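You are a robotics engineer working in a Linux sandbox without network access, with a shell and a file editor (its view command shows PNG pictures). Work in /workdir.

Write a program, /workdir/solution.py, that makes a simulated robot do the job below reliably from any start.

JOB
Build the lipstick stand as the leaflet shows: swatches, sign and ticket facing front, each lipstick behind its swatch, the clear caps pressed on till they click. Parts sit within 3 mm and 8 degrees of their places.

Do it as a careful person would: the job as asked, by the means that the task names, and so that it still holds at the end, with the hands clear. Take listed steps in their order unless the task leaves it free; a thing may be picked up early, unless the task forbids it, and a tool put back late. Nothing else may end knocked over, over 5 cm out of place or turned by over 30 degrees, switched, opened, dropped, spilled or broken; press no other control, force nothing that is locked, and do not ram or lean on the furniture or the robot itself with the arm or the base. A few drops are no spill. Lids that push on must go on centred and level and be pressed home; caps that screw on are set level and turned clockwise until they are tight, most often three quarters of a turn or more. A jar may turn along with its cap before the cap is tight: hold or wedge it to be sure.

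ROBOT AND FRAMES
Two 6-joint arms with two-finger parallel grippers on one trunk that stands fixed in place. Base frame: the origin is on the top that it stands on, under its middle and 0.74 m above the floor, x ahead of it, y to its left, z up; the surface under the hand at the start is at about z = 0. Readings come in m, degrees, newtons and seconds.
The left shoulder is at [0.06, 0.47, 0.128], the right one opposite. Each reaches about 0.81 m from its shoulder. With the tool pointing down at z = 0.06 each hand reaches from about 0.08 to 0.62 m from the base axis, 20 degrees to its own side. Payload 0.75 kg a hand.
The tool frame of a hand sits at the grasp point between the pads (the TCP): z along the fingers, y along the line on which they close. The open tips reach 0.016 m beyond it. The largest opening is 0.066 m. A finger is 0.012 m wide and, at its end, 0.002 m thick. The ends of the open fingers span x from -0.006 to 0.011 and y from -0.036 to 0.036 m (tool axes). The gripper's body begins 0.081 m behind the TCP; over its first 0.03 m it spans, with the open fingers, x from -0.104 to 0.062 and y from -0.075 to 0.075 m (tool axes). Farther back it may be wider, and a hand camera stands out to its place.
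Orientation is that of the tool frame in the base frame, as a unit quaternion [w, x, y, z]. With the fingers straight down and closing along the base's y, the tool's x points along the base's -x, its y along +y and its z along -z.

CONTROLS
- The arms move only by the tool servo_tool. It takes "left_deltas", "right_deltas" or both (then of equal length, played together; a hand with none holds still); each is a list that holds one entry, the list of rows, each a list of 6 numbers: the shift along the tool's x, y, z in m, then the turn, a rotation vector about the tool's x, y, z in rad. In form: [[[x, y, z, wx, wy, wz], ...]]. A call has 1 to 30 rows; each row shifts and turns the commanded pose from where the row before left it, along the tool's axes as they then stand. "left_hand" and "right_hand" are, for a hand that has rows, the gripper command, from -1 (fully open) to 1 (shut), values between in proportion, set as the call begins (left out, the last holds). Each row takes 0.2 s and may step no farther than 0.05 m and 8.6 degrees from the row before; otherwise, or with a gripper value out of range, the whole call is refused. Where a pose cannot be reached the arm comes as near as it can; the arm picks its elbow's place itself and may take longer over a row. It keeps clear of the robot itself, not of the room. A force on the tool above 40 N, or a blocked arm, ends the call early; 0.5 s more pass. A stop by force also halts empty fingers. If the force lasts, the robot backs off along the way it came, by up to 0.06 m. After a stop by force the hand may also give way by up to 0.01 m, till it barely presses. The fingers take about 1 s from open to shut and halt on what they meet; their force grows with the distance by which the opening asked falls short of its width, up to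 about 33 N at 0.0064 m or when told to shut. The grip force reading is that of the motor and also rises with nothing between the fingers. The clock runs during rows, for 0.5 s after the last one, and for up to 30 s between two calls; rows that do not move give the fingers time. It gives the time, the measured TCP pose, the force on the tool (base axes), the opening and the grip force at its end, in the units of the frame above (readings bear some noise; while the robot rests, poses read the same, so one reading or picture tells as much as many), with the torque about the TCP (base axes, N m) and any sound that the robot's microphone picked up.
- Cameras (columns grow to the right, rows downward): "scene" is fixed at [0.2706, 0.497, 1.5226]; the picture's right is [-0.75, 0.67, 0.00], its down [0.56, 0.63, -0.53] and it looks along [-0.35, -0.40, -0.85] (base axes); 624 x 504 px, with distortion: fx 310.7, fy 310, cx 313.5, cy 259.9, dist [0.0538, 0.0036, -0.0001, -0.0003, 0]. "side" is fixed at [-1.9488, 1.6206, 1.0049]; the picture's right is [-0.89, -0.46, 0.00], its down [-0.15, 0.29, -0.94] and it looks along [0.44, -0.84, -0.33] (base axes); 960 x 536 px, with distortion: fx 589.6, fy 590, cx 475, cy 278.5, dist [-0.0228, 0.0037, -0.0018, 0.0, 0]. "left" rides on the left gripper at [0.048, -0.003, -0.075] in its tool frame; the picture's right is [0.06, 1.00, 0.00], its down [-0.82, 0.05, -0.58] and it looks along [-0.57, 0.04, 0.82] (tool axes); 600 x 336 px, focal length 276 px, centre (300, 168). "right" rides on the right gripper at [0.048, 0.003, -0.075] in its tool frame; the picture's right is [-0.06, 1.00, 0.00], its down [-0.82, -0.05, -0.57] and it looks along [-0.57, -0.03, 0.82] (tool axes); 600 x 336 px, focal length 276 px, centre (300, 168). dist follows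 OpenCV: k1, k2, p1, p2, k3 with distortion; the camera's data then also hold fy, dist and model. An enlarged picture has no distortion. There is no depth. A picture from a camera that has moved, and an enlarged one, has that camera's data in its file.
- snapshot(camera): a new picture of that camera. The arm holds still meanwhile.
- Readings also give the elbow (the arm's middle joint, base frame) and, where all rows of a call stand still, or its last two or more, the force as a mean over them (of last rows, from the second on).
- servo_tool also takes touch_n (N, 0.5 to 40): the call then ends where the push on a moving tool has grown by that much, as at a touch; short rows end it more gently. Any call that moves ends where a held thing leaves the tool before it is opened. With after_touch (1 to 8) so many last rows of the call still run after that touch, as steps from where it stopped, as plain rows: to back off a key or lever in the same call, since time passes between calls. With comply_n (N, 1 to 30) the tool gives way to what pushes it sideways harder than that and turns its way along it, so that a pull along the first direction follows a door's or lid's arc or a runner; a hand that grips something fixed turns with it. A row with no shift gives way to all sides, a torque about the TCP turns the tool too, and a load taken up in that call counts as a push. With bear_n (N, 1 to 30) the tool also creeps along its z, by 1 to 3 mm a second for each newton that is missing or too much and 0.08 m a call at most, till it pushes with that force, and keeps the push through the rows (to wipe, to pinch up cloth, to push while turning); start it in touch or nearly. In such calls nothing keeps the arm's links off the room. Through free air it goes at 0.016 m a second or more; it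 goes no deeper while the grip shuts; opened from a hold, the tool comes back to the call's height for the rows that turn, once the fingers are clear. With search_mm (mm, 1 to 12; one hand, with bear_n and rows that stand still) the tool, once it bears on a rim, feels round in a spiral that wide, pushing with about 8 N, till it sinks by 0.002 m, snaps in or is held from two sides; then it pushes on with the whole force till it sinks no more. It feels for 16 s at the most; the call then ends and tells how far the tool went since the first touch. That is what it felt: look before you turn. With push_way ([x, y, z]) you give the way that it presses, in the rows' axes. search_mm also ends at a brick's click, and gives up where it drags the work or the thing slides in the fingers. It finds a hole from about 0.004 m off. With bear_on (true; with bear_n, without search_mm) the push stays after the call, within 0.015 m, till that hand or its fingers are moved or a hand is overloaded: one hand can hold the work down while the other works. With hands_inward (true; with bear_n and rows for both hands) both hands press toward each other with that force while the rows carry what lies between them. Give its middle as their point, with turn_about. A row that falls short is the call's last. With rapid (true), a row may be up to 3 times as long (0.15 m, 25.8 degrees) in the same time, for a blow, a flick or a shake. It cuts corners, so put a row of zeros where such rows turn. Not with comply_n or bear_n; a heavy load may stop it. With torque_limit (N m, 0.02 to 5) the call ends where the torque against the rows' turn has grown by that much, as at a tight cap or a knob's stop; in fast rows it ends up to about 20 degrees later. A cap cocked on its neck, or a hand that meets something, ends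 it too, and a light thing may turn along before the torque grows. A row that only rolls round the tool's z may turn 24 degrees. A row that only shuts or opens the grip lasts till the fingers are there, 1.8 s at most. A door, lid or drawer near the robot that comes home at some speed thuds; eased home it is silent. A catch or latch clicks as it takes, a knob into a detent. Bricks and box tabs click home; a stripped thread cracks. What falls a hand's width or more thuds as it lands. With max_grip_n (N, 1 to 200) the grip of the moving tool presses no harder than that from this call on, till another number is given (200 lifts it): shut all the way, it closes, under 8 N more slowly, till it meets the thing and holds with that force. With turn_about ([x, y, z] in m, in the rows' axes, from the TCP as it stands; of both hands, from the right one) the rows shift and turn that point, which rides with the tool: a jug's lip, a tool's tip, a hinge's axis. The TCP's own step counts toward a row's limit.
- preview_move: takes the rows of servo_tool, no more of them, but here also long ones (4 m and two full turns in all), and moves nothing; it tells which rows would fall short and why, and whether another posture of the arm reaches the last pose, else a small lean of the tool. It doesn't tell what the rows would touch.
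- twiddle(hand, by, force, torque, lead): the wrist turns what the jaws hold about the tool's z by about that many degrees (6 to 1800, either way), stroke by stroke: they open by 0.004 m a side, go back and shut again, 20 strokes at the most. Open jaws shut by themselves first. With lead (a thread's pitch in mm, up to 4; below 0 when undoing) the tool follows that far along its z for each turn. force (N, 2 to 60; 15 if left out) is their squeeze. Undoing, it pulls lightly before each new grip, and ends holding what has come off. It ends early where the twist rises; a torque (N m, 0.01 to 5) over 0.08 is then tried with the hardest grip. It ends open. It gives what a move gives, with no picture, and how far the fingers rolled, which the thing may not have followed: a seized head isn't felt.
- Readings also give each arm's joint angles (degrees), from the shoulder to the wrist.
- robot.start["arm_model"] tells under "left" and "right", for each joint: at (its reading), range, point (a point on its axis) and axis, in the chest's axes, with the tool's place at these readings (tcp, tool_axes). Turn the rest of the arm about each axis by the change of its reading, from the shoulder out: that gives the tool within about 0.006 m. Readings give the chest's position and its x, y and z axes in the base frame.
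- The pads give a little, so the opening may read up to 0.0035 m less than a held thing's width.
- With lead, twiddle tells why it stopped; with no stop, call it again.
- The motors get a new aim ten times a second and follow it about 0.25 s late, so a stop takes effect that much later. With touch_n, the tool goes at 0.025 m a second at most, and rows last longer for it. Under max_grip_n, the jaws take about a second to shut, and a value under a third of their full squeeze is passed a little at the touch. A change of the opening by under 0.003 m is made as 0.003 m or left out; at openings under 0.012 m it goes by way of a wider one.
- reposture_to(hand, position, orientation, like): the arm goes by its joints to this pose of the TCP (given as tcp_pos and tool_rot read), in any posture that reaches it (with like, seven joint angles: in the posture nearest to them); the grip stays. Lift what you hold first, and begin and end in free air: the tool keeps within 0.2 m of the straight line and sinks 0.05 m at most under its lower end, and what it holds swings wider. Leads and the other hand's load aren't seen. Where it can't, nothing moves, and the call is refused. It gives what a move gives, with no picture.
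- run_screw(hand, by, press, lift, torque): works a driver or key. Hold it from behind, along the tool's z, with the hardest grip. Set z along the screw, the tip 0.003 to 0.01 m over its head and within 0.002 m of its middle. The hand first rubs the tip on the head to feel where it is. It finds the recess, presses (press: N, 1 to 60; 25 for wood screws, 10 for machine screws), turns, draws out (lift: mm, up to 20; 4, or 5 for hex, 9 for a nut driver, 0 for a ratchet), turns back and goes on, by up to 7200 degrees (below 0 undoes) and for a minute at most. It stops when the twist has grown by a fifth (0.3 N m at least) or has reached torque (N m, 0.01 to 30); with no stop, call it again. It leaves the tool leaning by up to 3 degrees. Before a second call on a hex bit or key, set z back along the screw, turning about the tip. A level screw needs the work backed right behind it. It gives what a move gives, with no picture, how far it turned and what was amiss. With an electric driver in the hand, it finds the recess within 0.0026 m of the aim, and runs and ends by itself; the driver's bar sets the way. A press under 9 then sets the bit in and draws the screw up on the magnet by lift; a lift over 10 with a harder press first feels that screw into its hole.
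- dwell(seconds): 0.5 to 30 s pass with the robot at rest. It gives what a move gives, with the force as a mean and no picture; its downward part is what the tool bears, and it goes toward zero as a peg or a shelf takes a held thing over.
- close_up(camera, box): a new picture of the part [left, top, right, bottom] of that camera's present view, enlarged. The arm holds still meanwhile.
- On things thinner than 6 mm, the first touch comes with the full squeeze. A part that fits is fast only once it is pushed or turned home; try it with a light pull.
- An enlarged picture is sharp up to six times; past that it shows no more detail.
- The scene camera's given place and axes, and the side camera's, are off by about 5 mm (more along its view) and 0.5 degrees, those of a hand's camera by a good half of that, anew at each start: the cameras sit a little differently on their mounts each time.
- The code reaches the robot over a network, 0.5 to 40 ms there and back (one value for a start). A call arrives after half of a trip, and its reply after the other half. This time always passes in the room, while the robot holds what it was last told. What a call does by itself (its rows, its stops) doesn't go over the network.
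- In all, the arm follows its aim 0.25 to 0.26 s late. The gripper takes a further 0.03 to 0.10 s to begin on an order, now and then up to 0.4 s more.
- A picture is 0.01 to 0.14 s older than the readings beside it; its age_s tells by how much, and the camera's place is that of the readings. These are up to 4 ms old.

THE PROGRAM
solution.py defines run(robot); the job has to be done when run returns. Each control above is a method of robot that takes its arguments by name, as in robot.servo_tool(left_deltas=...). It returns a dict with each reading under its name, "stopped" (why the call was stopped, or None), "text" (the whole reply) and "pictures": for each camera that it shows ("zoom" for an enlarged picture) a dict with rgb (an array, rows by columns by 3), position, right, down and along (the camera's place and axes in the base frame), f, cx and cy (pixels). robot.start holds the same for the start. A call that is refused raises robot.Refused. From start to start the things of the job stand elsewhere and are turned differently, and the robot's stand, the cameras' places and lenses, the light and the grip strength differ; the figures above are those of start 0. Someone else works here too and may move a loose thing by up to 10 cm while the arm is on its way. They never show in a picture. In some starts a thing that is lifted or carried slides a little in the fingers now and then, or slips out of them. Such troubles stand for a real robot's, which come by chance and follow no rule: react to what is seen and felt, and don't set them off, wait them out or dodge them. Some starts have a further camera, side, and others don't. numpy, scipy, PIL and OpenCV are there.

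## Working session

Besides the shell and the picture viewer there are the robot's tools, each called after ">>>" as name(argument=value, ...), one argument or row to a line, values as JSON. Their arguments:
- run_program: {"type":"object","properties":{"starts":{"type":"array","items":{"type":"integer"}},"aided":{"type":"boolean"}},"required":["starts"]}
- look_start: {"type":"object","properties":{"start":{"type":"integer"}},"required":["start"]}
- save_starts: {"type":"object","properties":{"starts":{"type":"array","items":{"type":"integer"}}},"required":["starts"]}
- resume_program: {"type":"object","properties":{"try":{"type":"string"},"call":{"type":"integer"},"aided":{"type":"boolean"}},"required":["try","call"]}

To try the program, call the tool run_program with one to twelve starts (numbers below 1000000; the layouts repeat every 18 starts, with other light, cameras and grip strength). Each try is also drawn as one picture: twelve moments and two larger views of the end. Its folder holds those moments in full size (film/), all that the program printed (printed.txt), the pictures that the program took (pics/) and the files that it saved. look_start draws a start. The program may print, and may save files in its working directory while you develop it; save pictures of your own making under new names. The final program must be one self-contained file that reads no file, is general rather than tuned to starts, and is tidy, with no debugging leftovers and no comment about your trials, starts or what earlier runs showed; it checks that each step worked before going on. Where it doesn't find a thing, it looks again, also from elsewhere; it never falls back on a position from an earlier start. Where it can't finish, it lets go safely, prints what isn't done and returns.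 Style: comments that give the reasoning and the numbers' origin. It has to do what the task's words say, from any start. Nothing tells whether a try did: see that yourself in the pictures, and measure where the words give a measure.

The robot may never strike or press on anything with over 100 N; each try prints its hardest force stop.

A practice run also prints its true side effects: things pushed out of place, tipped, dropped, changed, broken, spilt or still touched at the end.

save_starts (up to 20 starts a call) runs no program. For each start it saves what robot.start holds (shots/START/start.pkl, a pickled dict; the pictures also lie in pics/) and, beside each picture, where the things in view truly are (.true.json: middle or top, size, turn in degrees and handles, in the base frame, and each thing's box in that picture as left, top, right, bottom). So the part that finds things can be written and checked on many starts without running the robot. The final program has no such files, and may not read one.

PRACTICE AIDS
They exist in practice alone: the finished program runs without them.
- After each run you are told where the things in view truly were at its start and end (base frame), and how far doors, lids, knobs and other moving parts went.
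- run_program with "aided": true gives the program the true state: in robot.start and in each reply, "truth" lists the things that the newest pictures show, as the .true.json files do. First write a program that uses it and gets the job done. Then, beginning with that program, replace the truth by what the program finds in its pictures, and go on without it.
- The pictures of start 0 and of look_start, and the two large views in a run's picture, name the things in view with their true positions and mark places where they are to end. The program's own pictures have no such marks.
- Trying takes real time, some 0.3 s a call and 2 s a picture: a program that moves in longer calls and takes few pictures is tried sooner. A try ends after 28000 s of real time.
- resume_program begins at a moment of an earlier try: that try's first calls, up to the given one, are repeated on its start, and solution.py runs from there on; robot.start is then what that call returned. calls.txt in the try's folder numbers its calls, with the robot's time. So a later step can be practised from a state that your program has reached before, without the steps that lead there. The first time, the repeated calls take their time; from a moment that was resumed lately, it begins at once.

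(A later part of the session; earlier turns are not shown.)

>>> run_program(
  starts=[0,1,2,3,4,5],
  aided=true,
)

```text
start 0: the program ran to its end; ended at 138 s after 56 calls; force stops 0; side effects: none; picture: runs/019_start0/film.png
truly, at the start (base frame, m): lipstick stand plinth middle [0.27, 0.021, 0.011], turned -85.0 degrees; stepped side panel middle [0.291, 0.26, 0.066], turned -90.0 degrees; stepped side panel middle [0.291, 0.2, 0.066], turned -90.0 degrees; pale swatch bar middle [0.289, -0.251, 0.008], turned -79.0 degrees; dark swatch bar middle [0.406, -0.226, 0.008], turned -92.0 degrees; header sign middle [0.403, 0.28, 0.047], turned -90.0 degrees; white swab cup middle [0.087, 0.207, 0.021], turned -65.0 degrees; grey swab cup middle [0.174, 0.249, 0.021], turned -62.0 degrees; beige lipstick middle [0.222, -0.291, 0.034], turned -93.0 degrees; pink lipstick middle [0.127, -0.089, 0.034], turned -63.0 degrees; orange lipstick middle [0.239, -0.43, 0.034], turned -120.0 degrees; red lipstick middle [0.1, -0.174, 0.034], turned -66.0 degrees; purple lipstick middle [0.097, -0.287, 0.034], turned -126.0 degrees; brown lipstick middle [0.218, -0.234, 0.034], turned -88.0 degrees; lipstick stand leaflet middle [0.551, -0.194, 0.133], turned -92.0 degrees
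truly, at the end (base frame, m): lipstick stand plinth middle [0.27, 0.021, 0.011], turned -85.0 degrees; stepped side panel middle [0.291, 0.26, 0.066], turned -90.0 degrees; stepped side panel middle [0.291, 0.2, 0.066], turned -90.0 degrees; pale swatch bar middle [0.289, -0.251, 0.008], turned -79.0 degrees; dark swatch bar middle [0.406, -0.226, 0.008], turned -92.0 degrees; header sign middle [0.403, 0.28, 0.047], turned -90.0 degrees; price ticket middle [0.286, 0.34, 0.028], turned -90.0 degrees; white swab cup middle [0.087, 0.207, 0.021], turned -65.0 degrees; grey swab cup middle [0.174, 0.249, 0.021], turned -62.0 degrees; beige lipstick middle [0.222, -0.291, 0.034], turned -93.0 degrees; pink lipstick middle [0.127, -0.089, 0.034], turned -63.0 degrees; orange lipstick middle [0.239, -0.43, 0.034], turned -120.0 degrees; red lipstick middle [0.1, -0.174, 0.034], turned -66.0 degrees; purple lipstick middle [0.097, -0.287, 0.034], turned -126.0 degrees; brown lipstick middle [0.218, -0.234, 0.034], turned -88.0 degrees; sponge applicator middle [0.216, 0.498, 0.013], turned -90.0 degrees
calls 56 pics 22 183s

start 1: the program ran to its end; ended at 117 s after 52 calls; force stops 0; side effects: none; picture: runs/019_start1/film.png
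truly, at the start (base frame, m): lipstick stand plinth middle [0.287, -0.029, 0.011], turned -68.0 degrees; stepped side panel middle [0.341, 0.21, 0.066], turned -90.0 degrees; stepped side panel middle [0.341, 0.15, 0.066], turned -90.0 degrees; pale swatch bar middle [0.343, -0.294, 0.008], turned -76.0 degrees; dark swatch bar middle [0.423, -0.308, 0.008], turned -89.0 degrees; header sign middle [0.453, 0.23, 0.047], turned -90.0 degrees; price ticket middle [0.336, 0.29, 0.028], turned -90.0 degrees; white swab cup middle [0.118, 0.055, 0.021], turned -85.0 degrees; grey swab cup middle [0.202, 0.275, 0.021], turned -106.0 degrees; beige lipstick middle [0.168, -0.26, 0.034], turned -60.0 degrees; pink lipstick middle [0.271, -0.192, 0.034], turned -83.0 degrees; orange lipstick middle [0.348, -0.465, 0.034], turned -91.0 degrees; red lipstick middle [0.168, -0.193, 0.034], turned -93.0 degrees; purple lipstick middle [0.251, -0.38, 0.034], turned -102.0 degrees; brown lipstick middle [0.259, -0.332, 0.034], turned -95.0 degrees; lipstick cap middle [0.093, -0.074, 0.022], turned -75.0 degrees
truly, at the end (base frame, m): lipstick stand plinth middle [0.287, -0.029, 0.011], turned -68.0 degrees; stepped side panel middle [0.341, 0.21, 0.066], turned -90.0 degrees; stepped side panel middle [0.341, 0.15, 0.066], turned -90.0 degrees; pale swatch bar middle [0.343, -0.294, 0.008], turned -76.0 degrees; dark swatch bar middle [0.423, -0.308, 0.008], turned -89.0 degrees; header sign middle [0.453, 0.23, 0.047], turned -90.0 degrees; price ticket middle [0.336, 0.29, 0.028], turned -90.0 degrees; white swab cup middle [0.118, 0.055, 0.021], turned -85.0 degrees; grey swab cup middle [0.202, 0.275, 0.021], turned -106.0 degrees; beige lipstick middle [0.168,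 -0.26, 0.034], turned -60.0 degrees; pink lipstick middle [0.271, -0.192, 0.034], turned -83.0 degrees; orange lipstick middle [0.348, -0.465, 0.034], turned -91.0 degrees; red lipstick middle [0.168, -0.193, 0.034], turned -93.0 degrees; purple lipstick middle [0.251, -0.38, 0.034], turned -102.0 degrees; brown lipstick middle [0.259, -0.332, 0.034], turned -95.0 degrees; lipstick cap middle [0.093, -0.074, 0.022], turned -75.0 degrees
calls 52 pics 22 161s

start 2: the program ran to its end; ended at 125 s after 55 calls; force stops 0; side effects: none; picture: runs/019_start2/film.png
truly, at the start (base frame, m): lipstick stand plinth middle [0.266, -0.003, 0.011], turned -88.0 degrees; stepped side panel middle [0.341, 0.21, 0.066], turned -90.0 degrees; stepped side panel middle [0.341, 0.15, 0.066], turned -90.0 degrees; pale swatch bar middle [0.337, -0.263, 0.008], turned -91.0 degrees; dark swatch bar middle [0.416, -0.285, 0.008], turned -101.0 degrees; header sign middle [0.453, 0.23, 0.047], turned -90.0 degrees; price ticket middle [0.336, 0.29, 0.028], turned -90.0 degrees; white swab cup middle [0.245, 0.15, 0.021], turned -83.0 degrees; grey swab cup middle [0.088, 0.208, 0.021], turned -88.0 degrees; beige lipstick middle [0.278, -0.344, 0.034], turned -103.0 degrees; pink lipstick middle [0.391, -0.106, 0.034], turned -83.0 degrees; orange lipstick middle [0.329, -0.473, 0.034], turned -115.0 degrees; red lipstick middle [0.24, -0.15, 0.034], turned -95.0 degrees; purple lipstick middle [0.379, -0.423, 0.034], turned -65.0 degrees; brown lipstick middle [0.288, -0.285, 0.034], turned -103.0 degrees; lipstick cap middle [0.283, -0.416, 0.022], turned -106.0 degrees
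truly, at the end (base frame, m): lipstick stand plinth middle [0.266, -0.003, 0.011], turned -88.0 degrees; stepped side panel middle [0.341, 0.21, 0.066], turned -90.0 degrees; stepped side panel middle [0.341, 0.15, 0.066], turned -90.0 degrees; pale swatch bar middle [0.337, -0.263, 0.008], turned -91.0 degrees; dark swatch bar middle [0.416, -0.285, 0.008], turned -101.0 degrees; header sign middle [0.453, 0.23, 0.047], turned -90.0 degrees; price ticket middle [0.336, 0.29, 0.028], turned -90.0 degrees; white swab cup middle [0.245, 0.15, 0.021], turned -83.0 degrees; grey swab cup middle [0.088, 0.208, 0.021], turned -88.0 degrees; beige lipstick middle [0.278, -0.344, 0.034], turned -103.0 degrees; pink lipstick middle [0.391, -0.106, 0.034], turned -83.0 degrees; orange lipstick middle [0.329, -0.473, 0.034], turned -115.0 degrees; red lipstick middle [0.24, -0.15, 0.034], turned -95.0 degrees; purple lipstick middle [0.379, -0.423, 0.034], turned -65.0 degrees; brown lipstick middle [0.288, -0.285, 0.034], turned -103.0 degrees; eye brush middle [0.266, 0.492, 0.013], turned -90.0 degrees
calls 55 pics 22 154s

start 3: the program ran to its end; ended at 124 s after 55 calls; force stops 0; side effects: none; picture: runs/019_start3/film.png
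truly, at the start (base frame, m): lipstick stand plinth middle [0.312, 0.002, 0.011], turned -93.0 degrees; stepped side panel middle [0.341, 0.26, 0.066], turned -90.0 degrees; stepped side panel middle [0.341, 0.2, 0.066], turned -90.0 degrees; pale swatch bar middle [0.331, -0.303, 0.008], turned -96.0 degrees; dark swatch bar middle [0.42, -0.267, 0.008], turned -104.0 degrees; header sign middle [0.453, 0.28, 0.047], turned -90.0 degrees; price ticket middle [0.336, 0.34, 0.028], turned -90.0 degrees; white swab cup middle [0.102, 0.098, 0.021], turned -81.0 degrees; grey swab cup middle [0.187, 0.217, 0.021], turned -96.0 degrees; beige lipstick middle [0.156, -0.282, 0.034], turned -55.0 degrees; pink lipstick middle [0.178, -0.1, 0.034], turned -101.0 degrees; orange lipstick middle [0.208, -0.443, 0.034], turned -109.0 degrees; red lipstick middle [0.279, -0.168, 0.034], turned -125.0 degrees; purple lipstick middle [0.252, -0.284, 0.034], turned -87.0 degrees; brown lipstick middle [0.17, -0.194, 0.034], turned -97.0 degrees; lipstick cap middle [0.341, -0.167, 0.022], turned -126.0 degrees
truly, at the end (base frame, m): lipstick stand plinth middle [0.312, 0.002, 0.011], turned -93.0 degrees; stepped side panel middle [0.341, 0.26, 0.066], turned -90.0 degrees; stepped side panel middle [0.341, 0.2, 0.066], turned -90.0 degrees; pale swatch bar middle [0.331, -0.303, 0.008], turned -96.0 degrees; dark swatch bar middle [0.42, -0.267, 0.008], turned -104.0 degrees; header sign middle [0.453, 0.28, 0.047], turned -90.0 degrees; price ticket middle [0.336, 0.34, 0.028], turned -90.0 degrees; white swab cup middle [0.102, 0.098, 0.021], turned -81.0 degrees; grey swab cup middle [0.187, 0.217, 0.021], turned -96.0 degrees; beige lipstick middle [0.156, -0.282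, 0.034], turned -55.0 degrees; pink lipstick middle [0.178, -0.1, 0.034], turned -101.0 degrees; orange lipstick middle [0.208, -0.443, 0.034], turned -109.0 degrees; red lipstick middle [0.279, -0.168, 0.034], turned -125.0 degrees; purple lipstick middle [0.252, -0.284, 0.034], turned -87.0 degrees; brown lipstick middle [0.17, -0.194, 0.034], turned -97.0 degrees; lipstick cap middle [0.341, -0.167, 0.022], turned -126.0 degrees
calls 55 pics 22 159s

start 4: the program ran to its end; ended at 134 s after 55 calls; force stops 0; side effects: none; picture: runs/019_start4/film.png
truly, at the start (base frame, m): lipstick stand plinth middle [0.273, 0.035, 0.011], turned -73.0 degrees; stepped side panel middle [0.341, 0.26, 0.066], turned -90.0 degrees; stepped side panel middle [0.341, 0.2, 0.066], turned -90.0 degrees; pale swatch bar middle [0.352, -0.23, 0.008], turned -101.0 degrees; dark swatch bar middle [0.448, -0.235, 0.008], turned -95.0 degrees; header sign middle [0.453, 0.28, 0.047], turned -90.0 degrees; price ticket middle [0.336, 0.34, 0.028], turned -90.0 degrees; white swab cup middle [0.167, 0.222, 0.021], turned -78.0 degrees; grey swab cup middle [0.224, 0.304, 0.021], turned -123.0 degrees; beige lipstick middle [0.158, -0.252, 0.034], turned -90.0 degrees; pink lipstick middle [0.277, -0.13, 0.034], turned -110.0 degrees; orange lipstick middle [0.151, -0.32, 0.034], turned -107.0 degrees; red lipstick middle [0.149, -0.177, 0.034], turned -104.0 degrees; purple lipstick middle [0.159, -0.376, 0.034], turned -82.0 degrees; brown lipstick middle [0.269, -0.243, 0.034], turned -73.0 degrees; lipstick cap middle [0.278, -0.195, 0.022], turned -80.0 degrees
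truly, at the end (base frame, m): lipstick stand plinth middle [0.273, 0.035, 0.011], turned -73.0 degrees; stepped side panel middle [0.341, 0.26, 0.066], turned -90.0 degrees; stepped side panel middle [0.341, 0.2, 0.066], turned -90.0 degrees; pale swatch bar middle [0.352, -0.23, 0.008], turned -101.0 degrees; dark swatch bar middle [0.448, -0.235, 0.008], turned -95.0 degrees; header sign middle [0.453, 0.28, 0.047], turned -90.0 degrees; price ticket middle [0.336, 0.34, 0.028], turned -90.0 degrees; white swab cup middle [0.167, 0.222, 0.021], turned -78.0 degrees; grey swab cup middle [0.224, 0.304, 0.021], turned -123.0 degrees; beige lipstick middle [0.158, -0.252, 0.034], turned -90.0 degrees; pink lipstick middle [0.277, -0.13, 0.034], turned -110.0 degrees; orange lipstick middle [0.151, -0.32, 0.034], turned -107.0 degrees; red lipstick middle [0.149, -0.177, 0.034], turned -104.0 degrees; purple lipstick middle [0.159, -0.376, 0.034], turned -82.0 degrees; brown lipstick middle [0.269, -0.243, 0.034], turned -73.0 degrees; lipstick cap middle [0.192, -0.177, 0.022], turned -103.0 degrees
calls 55 pics 22 180s

start 5: the program ran to its end; ended at 130 s after 56 calls; force stops 0; side effects: none; picture: runs/019_start5/film.png
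truly, at the start (base frame, m): lipstick stand plinth middle [0.264, -0.046, 0.011], turned -95.0 degrees; stepped side panel middle [0.341, 0.21, 0.066], turned -90.0 degrees; stepped side panel middle [0.341, 0.15, 0.066], turned -90.0 degrees; pale swatch bar middle [0.352, -0.334, 0.008], turned -78.0 degrees; dark swatch bar middle [0.449, -0.271, 0.008], turned -89.0 degrees; header sign middle [0.453, 0.23, 0.047], turned -90.0 degrees; price ticket middle [0.336, 0.29, 0.028], turned -90.0 degrees; white swab cup middle [0.132, 0.057, 0.021], turned -107.0 degrees; grey swab cup middle [0.099, 0.15, 0.021], turned -97.0 degrees; beige lipstick middle [0.155, -0.34, 0.034], turned -93.0 degrees; pink lipstick middle [0.398, -0.061, 0.034], turned -123.0 degrees; orange lipstick middle [0.265, -0.445, 0.034], turned -70.0 degrees; red lipstick middle [0.393, -0.18, 0.034], turned -62.0 degrees; purple lipstick middle [0.281, -0.402, 0.034], turned -84.0 degrees; brown lipstick middle [0.262, -0.295, 0.034], turned -115.0 degrees; lipstick cap middle [0.083, -0.237, 0.022], turned -82.0 degrees
truly, at the end (base frame, m): lipstick stand plinth middle [0.264, -0.046, 0.011], turned -95.0 degrees; stepped side panel middle [0.341, 0.21, 0.066], turned -90.0 degrees; stepped side panel middle [0.341, 0.15, 0.066], turned -90.0 degrees; pale swatch bar middle [0.352, -0.334, 0.008], turned -78.0 degrees; dark swatch bar middle [0.449, -0.271, 0.008], turned -89.0 degrees; header sign middle [0.453, 0.23, 0.047], turned -90.0 degrees; price ticket middle [0.336, 0.29, 0.028], turned -90.0 degrees; white swab cup middle [0.132, 0.057, 0.021], turned -107.0 degrees; grey swab cup middle [0.099, 0.15, 0.021], turned -97.0 degrees; beige lipstick middle [0.155, -0.34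, 0.034], turned -93.0 degrees; pink lipstick middle [0.398, -0.061, 0.034], turned -123.0 degrees; orange lipstick middle [0.265, -0.445, 0.034], turned -70.0 degrees; red lipstick middle [0.393, -0.18, 0.034], turned -62.0 degrees; purple lipstick middle [0.281, -0.402, 0.034], turned -84.0 degrees; brown lipstick middle [0.262, -0.295, 0.034], turned -115.0 degrees; lipstick cap middle [0.083, -0.237, 0.022], turned -82.0 degrees
calls 56 pics 22 170s
```

```bash
cd /workdir; sed -n '49,72p' tmp/top.txt; cut -c1-60 runs/019_start3/log.txt
```

```text
%Cpu(s):  4.9 us,  2.4 sy,  0.0 ni, 92.7 id,  0.0 wa,  0.0 hi,  0.0 si,  0.0 st 
MiB Mem :   3984.7 total,   3147.4 free,    718.6 used,    338.9 buff/cache     
MiB Swap:      0.0 total,      0.0 free,      0.0 used.   3266.1 avail Mem 

  PID USER      PR  NI    VIRT    RES    SHR S  %CPU  %MEM     TIME+ COMMAND
    1 root      10 -10   72672  18892  10196 S   4.9   0.5   0:54.38 process_a+
 4041 agent     20   0   18552  14712   8760 S   4.9   0.4   0:00.11 python3.13
 4044 agent     20   0  430108 108652  56100 S   4.9   2.7   0:00.90 python3.13
    2 root      20   0       0      0      0 S   0.0   0.0   0:00.00 kthreadd
    3 root      20   0       0      0      0 S   0.0   0.0   0:00.00 pool_work+
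    4 root       0 -20       0      0      0 I   0.0   0.0   0:00.00 kworker/R+
    5 root       0 -20       0      0      0 I   0.0   0.0   0:00.00 kworker/R+
%Cpu(s):  0.0 us,  2.4 sy,  0.0 ni, 97.6 id,  0.0 wa,  0.0 hi,  0.0 si,  0.0 st 
MiB Mem :   3984.7 total,   3092.4 free,    758.1 used,    354.4 buff/cache     
MiB Swap:      0.0 total,      0.0 free,      0.0 used.   3226.6 avail Mem 

  PID USER      PR  NI    VIRT    RES    SHR S  %CPU  %MEM     TIME+ COMMAND
    1 root      10 -10   73340  19548  10196 S   0.0   0.5   0:54.50 process_a+
    2 root      20   0       0      0      0 S   0.0   0.0   0:00.00 kthreadd
    3 root      20   0       0      0      0 S   0.0   0.0   0:00.00 pool_work+
    4 root       0 -20       0      0      0 I   0.0   0.0   0:00.00 kworker/R+
    5 root       0 -20       0      0      0 I   0.0   0.0   0:00.00 kworker/R+
    6 root       0 -20       0      0      0 I   0.0   0.0   0:00.00 kworker/R+
    7 root       0 -20       0      0      0 I   0.0   0.0   0:00.00 kworker/R+
[4 10s] follow_chain left 34 dq [ 0.52 -0.34  0.6  -0.22 -0.
[5 12s] follow_chain right 9 dq [-0.31  0.11  0.02  0.12 -0.
[6 14s] grip left 24.0 -> 24.4 0.2
[7 14s]   fit fingers True 1.00 n=88 z=1.5
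[8 16s] grip left 66.0 -> 66.0 0.1
[9 16s]   fit fingers True 0.98 n=88 z=0.9
[10 17s] grip right 24.0 -> 24.1 0.1
[11 17s]   fit fingers True 1.00 n=88 z=1.5
[12 19s] grip right 66.0 -> 65.8 0.0
[13 19s]   fit fingers True 1.00 n=88 z=0.4
[14 25s] follow_chain left 25 dq [-0.41 -0.26  0.73  0.31 -0
[15 25s]   fit plinth True 0.96 n=503 z=0.9
[16 28s] follow_chain left 11 dq [-0.28 -0.94  0.26  0.07 -0
[17 28s]   fit plinth True 1.00 n=480 z=1.3
[18 33s] follow_chain left 20 dq [-0.23  0.57 -0.54  0.05  0
[19 33s]   fit plinth True 1.00 n=416 z=0.8
[20 37s] follow_chain left 13 dq [ 0.25  0.22 -0.43 -0.09  0
[22 42s] follow_chain left 14 dq [-0.01 -0.7   0.05 -0.09  0
[23 42s]   fit plinth True 1.00 n=148 z=0.2
[24 47s] follow_chain left 23 dq [ 0.25  0.33 -0.74  0.34  0
[25 47s]   fit plinth True 0.84 n=316 z=1.1
[27 55s] follow_chain left 28 dq [ 0.06  0.1   0.15 -0.19 -0
[28 55s]   fit plinth True 0.89 n=464 z=1.0
[30 63s] follow_chain left 32 dq [-0.2   0.11  0.22 -0.2  -0
[31 63s]   fit plinth True 0.95 n=490 z=1.4
[33 71s] follow_chain left 34 dq [ 0.01 -0.13  0.21  0.1  -0
[34 71s]   fit plinth True 0.91 n=113 z=1.9
[35 77s] follow_chain left 25 dq [ 0.23  0.28 -0.31  0.19  0
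[36 82s] follow_chain right 22 dq [ 0.27 -0.15  0.16 -0.12  
[37 82s]   fit plinth True 0.84 n=506 z=1.4
[38 88s] follow_chain right 15 dq [ 0.05  0.11 -0.15 -0.12 -
[39 88s]   fit plinth True 0.99 n=483 z=1.9
[40 91s] follow_chain right 10 dq [ 0.02  0.22 -0.19 -0.15  
[41 91s]   fit plinth True 0.99 n=487 z=1.2
[43 100s] follow_chain right 36 dq [ 0.18 -0.26  0.22  0.1  
[45 104s] follow_chain right 14 dq [-0.09 -0.15  0.13 -0.17 
[46 104s]   fit plinth True 0.83 n=48 z=0.9
[47 106s] follow_chain right 7 dq [-0.    0.11 -0.18  0.15  
[48 106s]   fit plinth True 0.83 n=160 z=2.1
[49 111s] follow_chain right 20 dq [ 0.1  -0.18  0.3  -0.17 
[51 116s] follow_chain right 15 dq [-0.06  0.14 -0.22  0.05 
[52 116s]   fit plinth True 1.00 n=262 z=1.9
[53 121s] follow_chain right 14 dq [-0.29  0.32 -0.19  0.14 
[55 124s] follow_chain right 12 dq [-0.22 -0.22 -0.08  0.25 
```

```bash
cd /workdir && ls && wc -l src/*.py
```

```text
a1.py
a2.py
a3.py
a4.py
a5.py
build.py
dev.py
devwrap.py
explore.py
kin.py
mo.py
mont.py
old
pics
runs
shots
sim1.py
solution.py
src
start0
tmp
tools.py
x0.py
x1.py
x2.py
x3.py
x4.py
  158 src/a_base.py
  257 src/b_shapes.py
  339 src/c_filter.py
  259 src/d_motion.py
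  133 src/e_cell.py
   38 src/f_find.py
  241 src/g_job.py
 1425 total
```

```bash
cd /workdir && cat src/a_base.py src/b_shapes.py
```

```text
"""Builds the lipstick stand of the leaflet, step by step.

The arms are soft and their readings are degrees off, while the parts fit with under a millimetre
of play. So the program keeps one Kalman filter over the errors of both arms and the poses of all
parts, and feeds it by fitting the parts' edges to the pictures of the two hand cameras. Every
grip, and every insertion, is aimed from a picture taken just before it and checked after it.

Units are metres, radians inside formulas and degrees for joints and the named angles. Sizes of
the parts and of the gripper were measured on enlarged pictures of them.
"""
import functools
import itertools

import cv2
import numpy as np
from scipy.optimize import linear_sum_assignment
from scipy.sparse.csgraph import dijkstra
from scipy.spatial.transform import Rotation

# ----------------------------------------------------------------------------------------------
# Poses and the arm's kinematics
# ----------------------------------------------------------------------------------------------
MM = 0.001
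HANDS = ("left", "right")
UP = np.array([0.0, 0.0, 1.0])
DOWN = np.diag([-1.0, 1.0, -1.0])  # the tool pointing down, its camera toward the robot
norm = np.linalg.norm
inv = np.linalg.inv


def turn(axis, degrees):
    """Rotation matrix about x, y or z (0, 1, 2); for an array of angles, a stack of them."""
    a = np.radians(degrees)
    R = np.zeros(np.shape(a) + (3, 3))
    i, j = (axis + 1) % 3, (axis + 2) % 3
    R[..., axis, axis] = 1
    R[..., i, i] = R[..., j, j] = np.cos(a)
    R[..., j, i] = np.sin(a)
    R[..., i, j] = -np.sin(a)
    return R


def pose(p=(0, 0, 0), R=np.eye(3)):
    """A pose as a 4 x 4 matrix; for stacks of positions or rotations, a stack of them."""
    M = np.zeros(np.broadcast_shapes(np.shape(p)[:-1], R.shape[:-2]) + (4, 4))
    M[..., :3, :3], M[..., :3, 3], M[..., 3, 3] = R, p, 1
    return M


def nudge(step):
    """The pose of a step given as shift and rotation vector."""
    return pose(step[:3], Rotation.from_rotvec(step[3:]).as_matrix())


def step_of(M):
    return np.r_[M[:3, 3], Rotation.from_matrix(M[:3, :3]).as_rotvec()]


def place(M, points):
    """Points of a pose's frame in the outer frame; a stack of poses gives a stack of point sets."""
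    shift = M[:3, 3] if M.ndim == 2 else M[..., None, :3, 3]
    return np.asarray(points) @ np.swapaxes(M[..., :3, :3], -1, -2) + shift


def raised(M, height):
    return pose(np.multiply.outer(height, UP)) @ M


def unit(v):
    v = np.asarray(v, float)
    return v / np.maximum(norm(v, axis=-1, keepdims=True), 1e-12)


def heading(M):
    return np.degrees(np.arctan2(M[1, 0], M[0, 0]))


def lean(M):
    """Degrees between a pose's z axis and the vertical."""
    return np.degrees(np.arccos(np.clip(M[2, 2], -1, 1)))


def twists(M):
    """The motions (velocity at the base origin, spin) of six small steps along a pose's axes."""
    R = M[:3, :3]
    return np.block([[R, np.cross(M[:3, 3], R.T).T], [np.zeros((3, 3)), R]])


def rigid(position, axes):
    """A pose from rounded axes, given as rows."""
    return pose(position, Rotation.from_matrix(np.transpose(axes)).as_matrix())


# Link lengths as arm_model gives them. Joints here are waist, shoulder, elbow, forearm roll,
# wrist bend and wrist roll, counted alike for both arms; base is the pose of the shoulder.
SHOULDER = {"left": pose((0.06, 0.47, 0.128)), "right": pose((0.06, -0.47, 0.128))}
UPPER_ARM, ELBOW_OFFSET, FOREARM, HAND = 0.3, 0.06, 0.3, 0.1997
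JOINT_AXES = (2, 1, 1, 2, 1, 2)


def links(base, q):
    """Rotations and points of the six joints, and the TCP; q may be a stack of postures."""
    q = np.asarray(q, float)
    turns = [base[:3, :3]] + [turn(axis, q[..., i]) for i, axis in enumerate(JOINT_AXES)]
    Rs = list(itertools.accumulate(turns, np.matmul))[1:]
    shoulder = np.broadcast_to(base[:3, 3], q.shape[:-1] + (3,))
    elbow = shoulder + Rs[1] @ [ELBOW_OFFSET, 0, UPPER_ARM]
    wrist = elbow + Rs[2][..., 2] * FOREARM
    return Rs, [shoulder, shoulder, elbow, wrist, wrist, wrist], wrist + Rs[5][..., 2] * HAND


def forward(base, q):
    Rs, _, tcp = links(base, q)
    return pose(tcp, Rs[5])


def inverse(base, M):
    """Joint angles, elbow up, for a tool pose or a stack of them. Out of reach the arm is straight."""
    M = inv(base) @ M
    w = M[..., :3, 3] - M[..., :3, 2] * HAND
    upper, offset = np.hypot(UPPER_ARM, ELBOW_OFFSET), np.arctan2(ELBOW_OFFSET, UPPER_ARM)
    bend = np.arccos(np.clip(((w * w).sum(-1) - upper ** 2 - FOREARM ** 2) / (2 * upper * FOREARM), -1, 1))
    rise = (np.arctan2(np.hypot(w[..., 0], w[..., 1]), w[..., 2]) - offset
            - np.arctan2(FOREARM * np.sin(bend), upper + FOREARM * np.cos(bend)))
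    arm = np.degrees([np.arctan2(w[..., 1], w[..., 0]), rise, bend + offset])
    W = np.swapaxes(turn(2, arm[0]) @ turn(1, arm[1] + arm[2]), -1, -2) @ M[..., :3, :3]
    wrist = np.degrees([np.arctan2(W[..., 1, 2], W[..., 0, 2]), np.arccos(np.clip(W[..., 2, 2], -1, 1)),
                        np.arctan2(W[..., 2, 1], -W[..., 2, 0])])
    return np.stack([*arm, *wrist], -1)


def joint_twists(base, q):
    """The tool's motion for one degree of each joint, in the form of twists()."""
    Rs, points, _ = links(base, q)
    axes = np.array([R[:, a] for R, a in zip(Rs, JOINT_AXES)])
    return np.radians(np.hstack([np.cross(points, axes), axes]).T)


def point_motion(W, points):
    """How points move with the twists that are the columns of W: points by 3 by columns."""
    return W[:3] + np.swapaxes(np.cross(W[3:].T, np.asarray(points)[:, None]), 1, 2)


def weight_moments(q):
    """The moment of the arm's weight about each joint, in kg m. The masses at the elbow, the wrist
    and the TCP are estimates; what counts is how the moments change with the posture."""
    _, points, tcp = links(pose(), q + np.vstack([np.zeros(6), np.eye(6)]))
    heights = (0.8 * points[2] + 1.2 * points[3] + 0.45 * tcp)[:, 2]
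    return np.degrees(heights[1:] - heights[0])


def joint_room(q):
    """Degrees that a posture has to spare. The bounds lie inside the joints' ranges and keep off the
    stretched elbow (11) and wrist (0); rolled far, the hand's large bracket nears the forearm."""
    room = np.minimum(q - [-120, -70, 22, -130, 15, -168], [120, 66, 165, 130, 120, 168] - q).min(-1)
    return np.minimum(room, np.interp(np.abs(q[..., 5]), (80, 130), (120, 95)) - q[..., 4])


# ----------------------------------------------------------------------------------------------
# Shapes: solids for clearance and hiding, edges for finding and fitting
# ----------------------------------------------------------------------------------------------
# How an edge shows: as any change, as a dark outline, as a dark opening, as a faint fold.
ANY, DARK, HOLE, CREASE = range(4)
# The columns of an edge sample. A cylinder's flank is kept as a point on its axis and a radius.
POINT, TANGENT, FACE1, FACE2, KIND, NUMBER, RADIUS = slice(0, 3), slice(3, 6), slice(6, 9), slice(9, 12), 12, 13, 14


class Shape:
    """A rigid thing in its own frame. Sizes are passed in millimetres and kept in metres."""

    def __init__(self, clear=False):
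        self.boxes, self.cylinders, self.clear = [], [], clear
        self.edges = np.zeros((0, 15))

    def add_edge(self, points, tangent, face1, face2, kind, radius=0):
        vectors = [np.broadcast_to(unit(v), points.shape) for v in (tangent, face1, face2)]
        number = self.edges[-1, NUMBER] + 1 if len(self.edges) else 0
        rows = np.hstack([points * MM, *vectors, np.tile([kind, number, radius * MM], (len(points), 1))])
        self.edges = np.vstack([self.edges, rows])

    def line(self, a, b, face1, face2, kind=ANY, trim=1.5, radius=0):
        a, b = np.array(a, float), np.array(b, float)
        length = norm(b - a)
        trim = min(trim, 0.35 * length)
        along = np.linspace(trim, length - trim, int(np.clip(length / 2, 2, 50)))
        self.add_edge(a + along[:, None] * unit(b - a), b - a, face1, face2, kind, radius)

    def ring(self, centre, radius, face=UP, kind=ANY):
        """A circle round a vertical axis: a rim of a cylinder, or (HOLE) of an opening."""
        a = np.linspace(0, 2 * np.pi, 32, endpoint=False)
        for out in np.split(np.c_[np.cos(a), np.sin(a), 0 * a], 4):
            self.add_edge(centre + radius * out, np.cross(UP, out), face, -out if kind == HOLE else out, kind)

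    def slot(self, x, y, z, width, length):
        corners = np.array([(-1, -1, 0), (1, -1, 0), (1, 1, 0), (-1, 1, 0)]) * [width / 2, length / 2, 0] + [x, y, z]
        for a, b in zip(corners, np.roll(corners, -1, 0)):
            self.line(a, b, UP, np.cross(UP, b - a), HOLE)

    def prism(self, outline, axis, low, high, kind=ANY, trim=1.5):
        """The edges of an anticlockwise outline that is drawn out along an axis."""
        along = np.eye(3)[axis]
        corners = np.array(outline, float) @ np.eye(3)[[(axis + 1) % 3, (axis + 2) % 3]]
        sides = np.roll(corners, -1, 0) - corners
        normals = np.cross(sides, along)
        for k, corner in enumerate(corners):
            for level, face in ((low, -along), (high, along)):
                start = corner + level * along
                self.line(start, start + sides[k], face, normals[k], kind, trim)
            if trim < 2 and sides[k] @ normals[k - 1] < 0:  # a wide trim marks rounded corners
                self.line(corner + low * along, corner + high * along, normals[k - 1], normals[k], kind)

    def box(self, xs, ys, zs):
        self.boxes.append(np.array([xs, ys, zs], float).T * MM)
        return self

    def block(self, width, depth, low, high, kind=ANY, trim=1.5):
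        x, y = width / 2, depth / 2
        self.prism([(-x, -y), (x, -y), (x, y), (-x, y)], 2, low, high, kind, trim)
        return self.box((-x, x), (-y, y), (low, high))

    def cylinder(self, radius, low, high):
        self.cylinders.append((radius * MM, low * MM, high * MM))
        return self

    def flanks(self, radius, low, high):
        for side in (-1, 1):
            self.line((0, 0, low), (0, 0, high), 0 * UP, 0 * UP, radius=side * radius)

    def seen_from(self, eye, edges):
        """For an eye in the shape's frame, or a column of eyes: where those edge samples lie, which
        of them face it, and which are mere folds between two faces that it both sees."""
        sight = eye - edges[:, POINT]
        radius, across = edges[:, RADIUS], np.maximum(norm(sight[..., :2], axis=-1), 1e-6)
        out, share = sight * [1, 1, 0] / across[..., None], np.clip(radius / across, -1, 1)[..., None]
        points = edges[:, POINT] + radius[:, None] * (share * out + np.sqrt(1 - share ** 2) * np.cross(UP, out))
        front1, front2 = ((unit(sight) * edges[:, face]).sum(-1) > 0.03 for face in (FACE1, FACE2))
        hole = edges[:, KIND] == HOLE
        facing = np.where(radius != 0, across > 2 * np.abs(radius), front1 | (front2 & ~hole))
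        return points, facing, front1 & front2 & ~hole

    def distance(self, points):
        """Signed distance of points from the solids."""
        gaps = [np.maximum(low - points, points - high) for low, high in self.boxes]
        for radius, low, high in self.cylinders:
            z = points[..., 2]
            gaps.append(np.stack([norm(points[..., :2], axis=-1) - radius, low - z, z - high], -1))
        return np.min([norm(np.maximum(g, 0), axis=-1) + np.minimum(g.max(-1), 0) for g in gaps], 0)

    def hides(self, eye, points, grow):
        """Which points lie behind the solids, grown by that much, as seen from the eye."""
        ray = points - eye + 1e-12
        hidden = np.zeros(ray.shape[:-1], bool)
        for low, high in self.boxes:
            t0, t1 = (low - grow - eye) / ray, (high + grow - eye) / ray
            hidden |= np.maximum(np.minimum(t0, t1).max(-1), 0) < np.minimum(np.maximum(t0, t1).min(-1), 1)
        for radius, low, high in self.cylinders:
            a, b, c = ((u * v)[..., :2].sum(-1) for u, v in ((ray, ray), (ray, eye), (eye, eye)))
            half = np.sqrt(np.maximum(b * b - a * (c - (radius + grow) ** 2), 0))
            t0, t1 = (low - grow - eye[..., 2]) / ray[..., 2], (high + grow - eye[..., 2]) / ray[..., 2]
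            enter = np.maximum((-b - half) / a, np.minimum(t0, t1))
            leave = np.minimum((-b + half) / a, np.maximum(t0, t1))
            hidden |= np.maximum(enter, 0) < np.minimum(leave, 1)
        return hidden

    def pieces(self):
        """The corner points of each solid."""
        around = turn(2, np.arange(0, 360, 30))[:, :, 0]
        return ([np.array(list(itertools.product(*box.T))) for box in self.boxes]
                + [np.vstack([r * around + low * UP, r * around + high * UP]) for r, low, high in self.cylinders])

    def corners(self):
        return np.vstack(self.pieces())

    def bounds(self):
        return self.corners.min(0), self.corners.max(0)

    def skin(self):
        """Points on the shape, close enough together to stand for it in a test of clearance."""
        straight = self.edges[(self.edges[:, KIND] != HOLE) & (self.edges[:, RADIUS] == 0), POINT]
        return np.vstack([self.corners, straight[::len(straight) // 70 + 1]])


# A part's frame has x to the right, y to the back and z up as the stand is seen from the front.
PLINTH_TOP, PANEL_X, PANEL_Y, TICKET_Y, CUP_X, CUP_Y = 22, 85, 25, -66, 75, -58.5
LOW_STEP, HIGH_STEP, NOTCH = (0, -34, 16), (0, 8, 56), (0, 41.5, 90)  # on a panel, from its shoulder
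HOLE_PITCH, HOLE_FLOOR, COLLAR = 45, 4, 32  # in a bar, and the height of a lipstick's case
RACK_TOP = 18


def plinth_shape():
    s = Shape().block(220, 170, 2, PLINTH_TOP, DARK, trim=6)
    for side in (-1, 1):
        s.slot(side * PANEL_X, PANEL_Y, PLINTH_TOP, 6.9, 81)
        s.ring((side * CUP_X, CUP_Y, PLINTH_TOP), 18.8, kind=HOLE)
    s.slot(0, TICKET_Y, PLINTH_TOP, 71.5, 4.4)
    return s


def panel_shape():
    """The origin is on the shoulder, over the middle of the tenon."""
    s = Shape()
    s.prism([(-55, 0), (-40, 0), (-40, -14), (40, -14), (40, 0), (55, 0), (55, 110), (43.7, 110), (43.7, 90),
             (39.3, 90), (39.3, 110), (29, 110), (29, 56), (16, 56), (16, 70.5), (0, 70.5), (0, 56), (-13, 56),
             (-13, 16), (-26, 16), (-26, 30.5), (-42, 30.5), (-42, 16), (-55, 16)], 0, -3, 3)
    for ys, zs in (((-40, 40), (-14, 16)), ((-55, 55), (0, 16)), ((-42, -26), (0, 30.5)), ((-13, 55), (0, 56)),
                   ((0, 16), (0, 70.5)), ((29, 55), (0, 110))):
        s.box((-3, 3), ys, zs)
    return s


def bar_shape():
    s = Shape().block(200, 38, 0, 16, trim=4)
    for k in (-1, 0, 1):  # both edges of each hole's chamfer show
        s.ring((k * HOLE_PITCH, 0, 16), 12, kind=HOLE)
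        s.ring((k * HOLE_PITCH, 0, 15), 11, kind=HOLE)
    for side in (-1, 1):
        s.slot(side * PANEL_X, 0, 15.6, 7.7, 17.8)
    return s


def lipstick_shape():
    s = Shape().cylinder(10, 0, COLLAR).cylinder(8, COLLAR, 48).cylinder(6, 48, 68)
    for radius, low, high in ((10, 0, COLLAR), (8, COLLAR + 2, 48), (6, 50, 59)):
        s.flanks(radius, low, high)
    s.ring((0, 0, 0), 10, -UP)
    s.ring((0, 0, COLLAR), 10)
    s.ring((0, 0, 48), 8)
    return s


def cap_shape():
    s = Shape(clear=True).cylinder(10.5, 0, 43)
    for radius, top in ((10.5, 43), (8.5, 41)):  # the bore shows more strongly than the outside
        s.flanks(radius, 0, top)
        s.ring((0, 0, 0), radius, -UP)
        s.ring((0, 0, top), radius)
    return s


def cup_shape():
    s = Shape().cylinder(17.8, 0, 42)
    s.flanks(17.8, 0, 42)
    s.ring((0, 0, 0), 17.8, -UP)
    s.ring((0, 0, 42), 17.8)
    s.ring((0, 0, 41.5), 15, kind=HOLE)
    return s


PLINTH, PANEL, BAR = plinth_shape(), panel_shape(), bar_shape()
LIPSTICK, CAP, CUP = lipstick_shape(), cap_shape(), cup_shape()
SIGN, TICKET = Shape().block(200, 3, 0, 85, trim=6), Shape().block(70, 3, 0, 40)

PINCH = np.array([3, 0, 10]) * MM  # the fingers touch with their last 12 mm; this is the middle of that
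# The edges of a finger that its own camera sees against the room: the near outer edge, the tip of
# the inner face and that face's far edge, each with its outward side. y counts from the inner face.
FINGER_EDGES = (((8.3, 1.9, 15.6), (14, 13.9, -12.4), (1, 0, 1)),
                ((8.3, 0, 15.6), (-1.5, 0, 15.7), (0, -1, 0)),
                ((-1.5, 0, 15.7), (-19.5, 5, -33.9), (0, -1, 0)))
# Convex pieces of a finger (blade, knuckle, root), as sections: z, x from, x to, y from, y to.
FINGER_PIECES = (((16.2, -2, 8.5, 0, 1.8), (-35, -18.5, 21, 4, 16.5)),
                 ((-27, 12, 22, 3, 15), (-36, 12, 27.5, 3, 18), (-46, 8, 27, 3, 18)),
                 ((-35, -18.5, 21, 4, 16.5), (-52, -22, 22, 4, 40), (-62, -22, 22, 4, 40)))
# Sections that enclose the whole finger, and balls (x, y, z, radius) that enclose the rest of the
# hand: rail, camera, the large bracket opposite it, motor and wrist.
FINGER_HULL = np.array([(-81, -22, 22, 0, 22), (-60, -22, 27, 4, 19), (-35, -20, 27.5, 4, 18),
                        (-12, -12, 16, 2, 13), (16, -2, 8.5, 0, 2)])
HAND_BALLS = MM * np.array([(x, y, -98, 18) for x in (-9, 9) for y in range(-60, 61, 20)]
                           + [(49, 0, -84, 17), (34, 0, -96, 14), (-84, -12, -126, 27), (-84, 12, -126, 27),
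                              (-48, 0, -135, 24), (0, 0, -130, 33), (0, 0, -165, 35), (0, 0, -200, 42)])


def finger_shape(width):
    s = Shape()
    for side in (-1, 1):
        mirror, half = np.array([1, side, 1]), np.array([0, width / MM / 2, 0])
        for a, b, out in FINGER_EDGES:
            a, b, out = (a + half) * mirror, (b + half) * mirror, out * mirror
            for start, end in ((a, (a + b) / 2), ((a + b) / 2, b)):
                s.line(start, end, out, out, DARK, trim=1)
    return s


def finger_sections(levels):
    return zip(levels, *(np.interp(levels, FINGER_HULL[:, 0], column) for column in FINGER_HULL.T[1:]))


def hand_shape(width):
    """The hand as solids, for the other arm to keep off and to look past."""
    s = Shape().box((-27, 27), (-78, 78), (-116, -81)).box((27, 66), (-17, 17), (-110, -67))
    s.box((-111, 0), (-39, 39), (-160, -99)).cylinder(42, -240, -110)
    sections, half = list(finger_sections((16, 9, 1, -9, -21, -36, -81))), width / MM / 2
    for (top, _, _, inner, _), (bottom, x0, x1, _, outer) in zip(sections, sections[1:]):
        s.box((x0, x1), (half + inner, half + outer), (bottom, top))
        s.box((x0, x1), (-half - outer, -half - inner), (bottom, top))
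    return s


def finger_pieces(width):
    """The corner points of each convex piece of both fingers, in the tool frame."""
    return [np.array([(x * MM, side * (y * MM + width / 2), z * MM)
                      for z, x0, x1, y0, y1 in piece for x in (x0, x1) for y in (y0, y1)])
            for side in (-1, 1) for piece in FINGER_PIECES]


def finger_points(width):
    """Points over the surface of both fingers, in the tool frame."""
    sections = finger_sections((16, 11, 5, -2, -10, -19, -29, -40, -52, -66))
    one = MM * np.array([(x, y, z) for z, x0, x1, y0, y1 in sections
                         for x in np.linspace(x0, x1, 4) for y in (y0, y1)]) + [0, width / 2, 0]
    return np.vstack([one, one * [1, -1, 1]])
```

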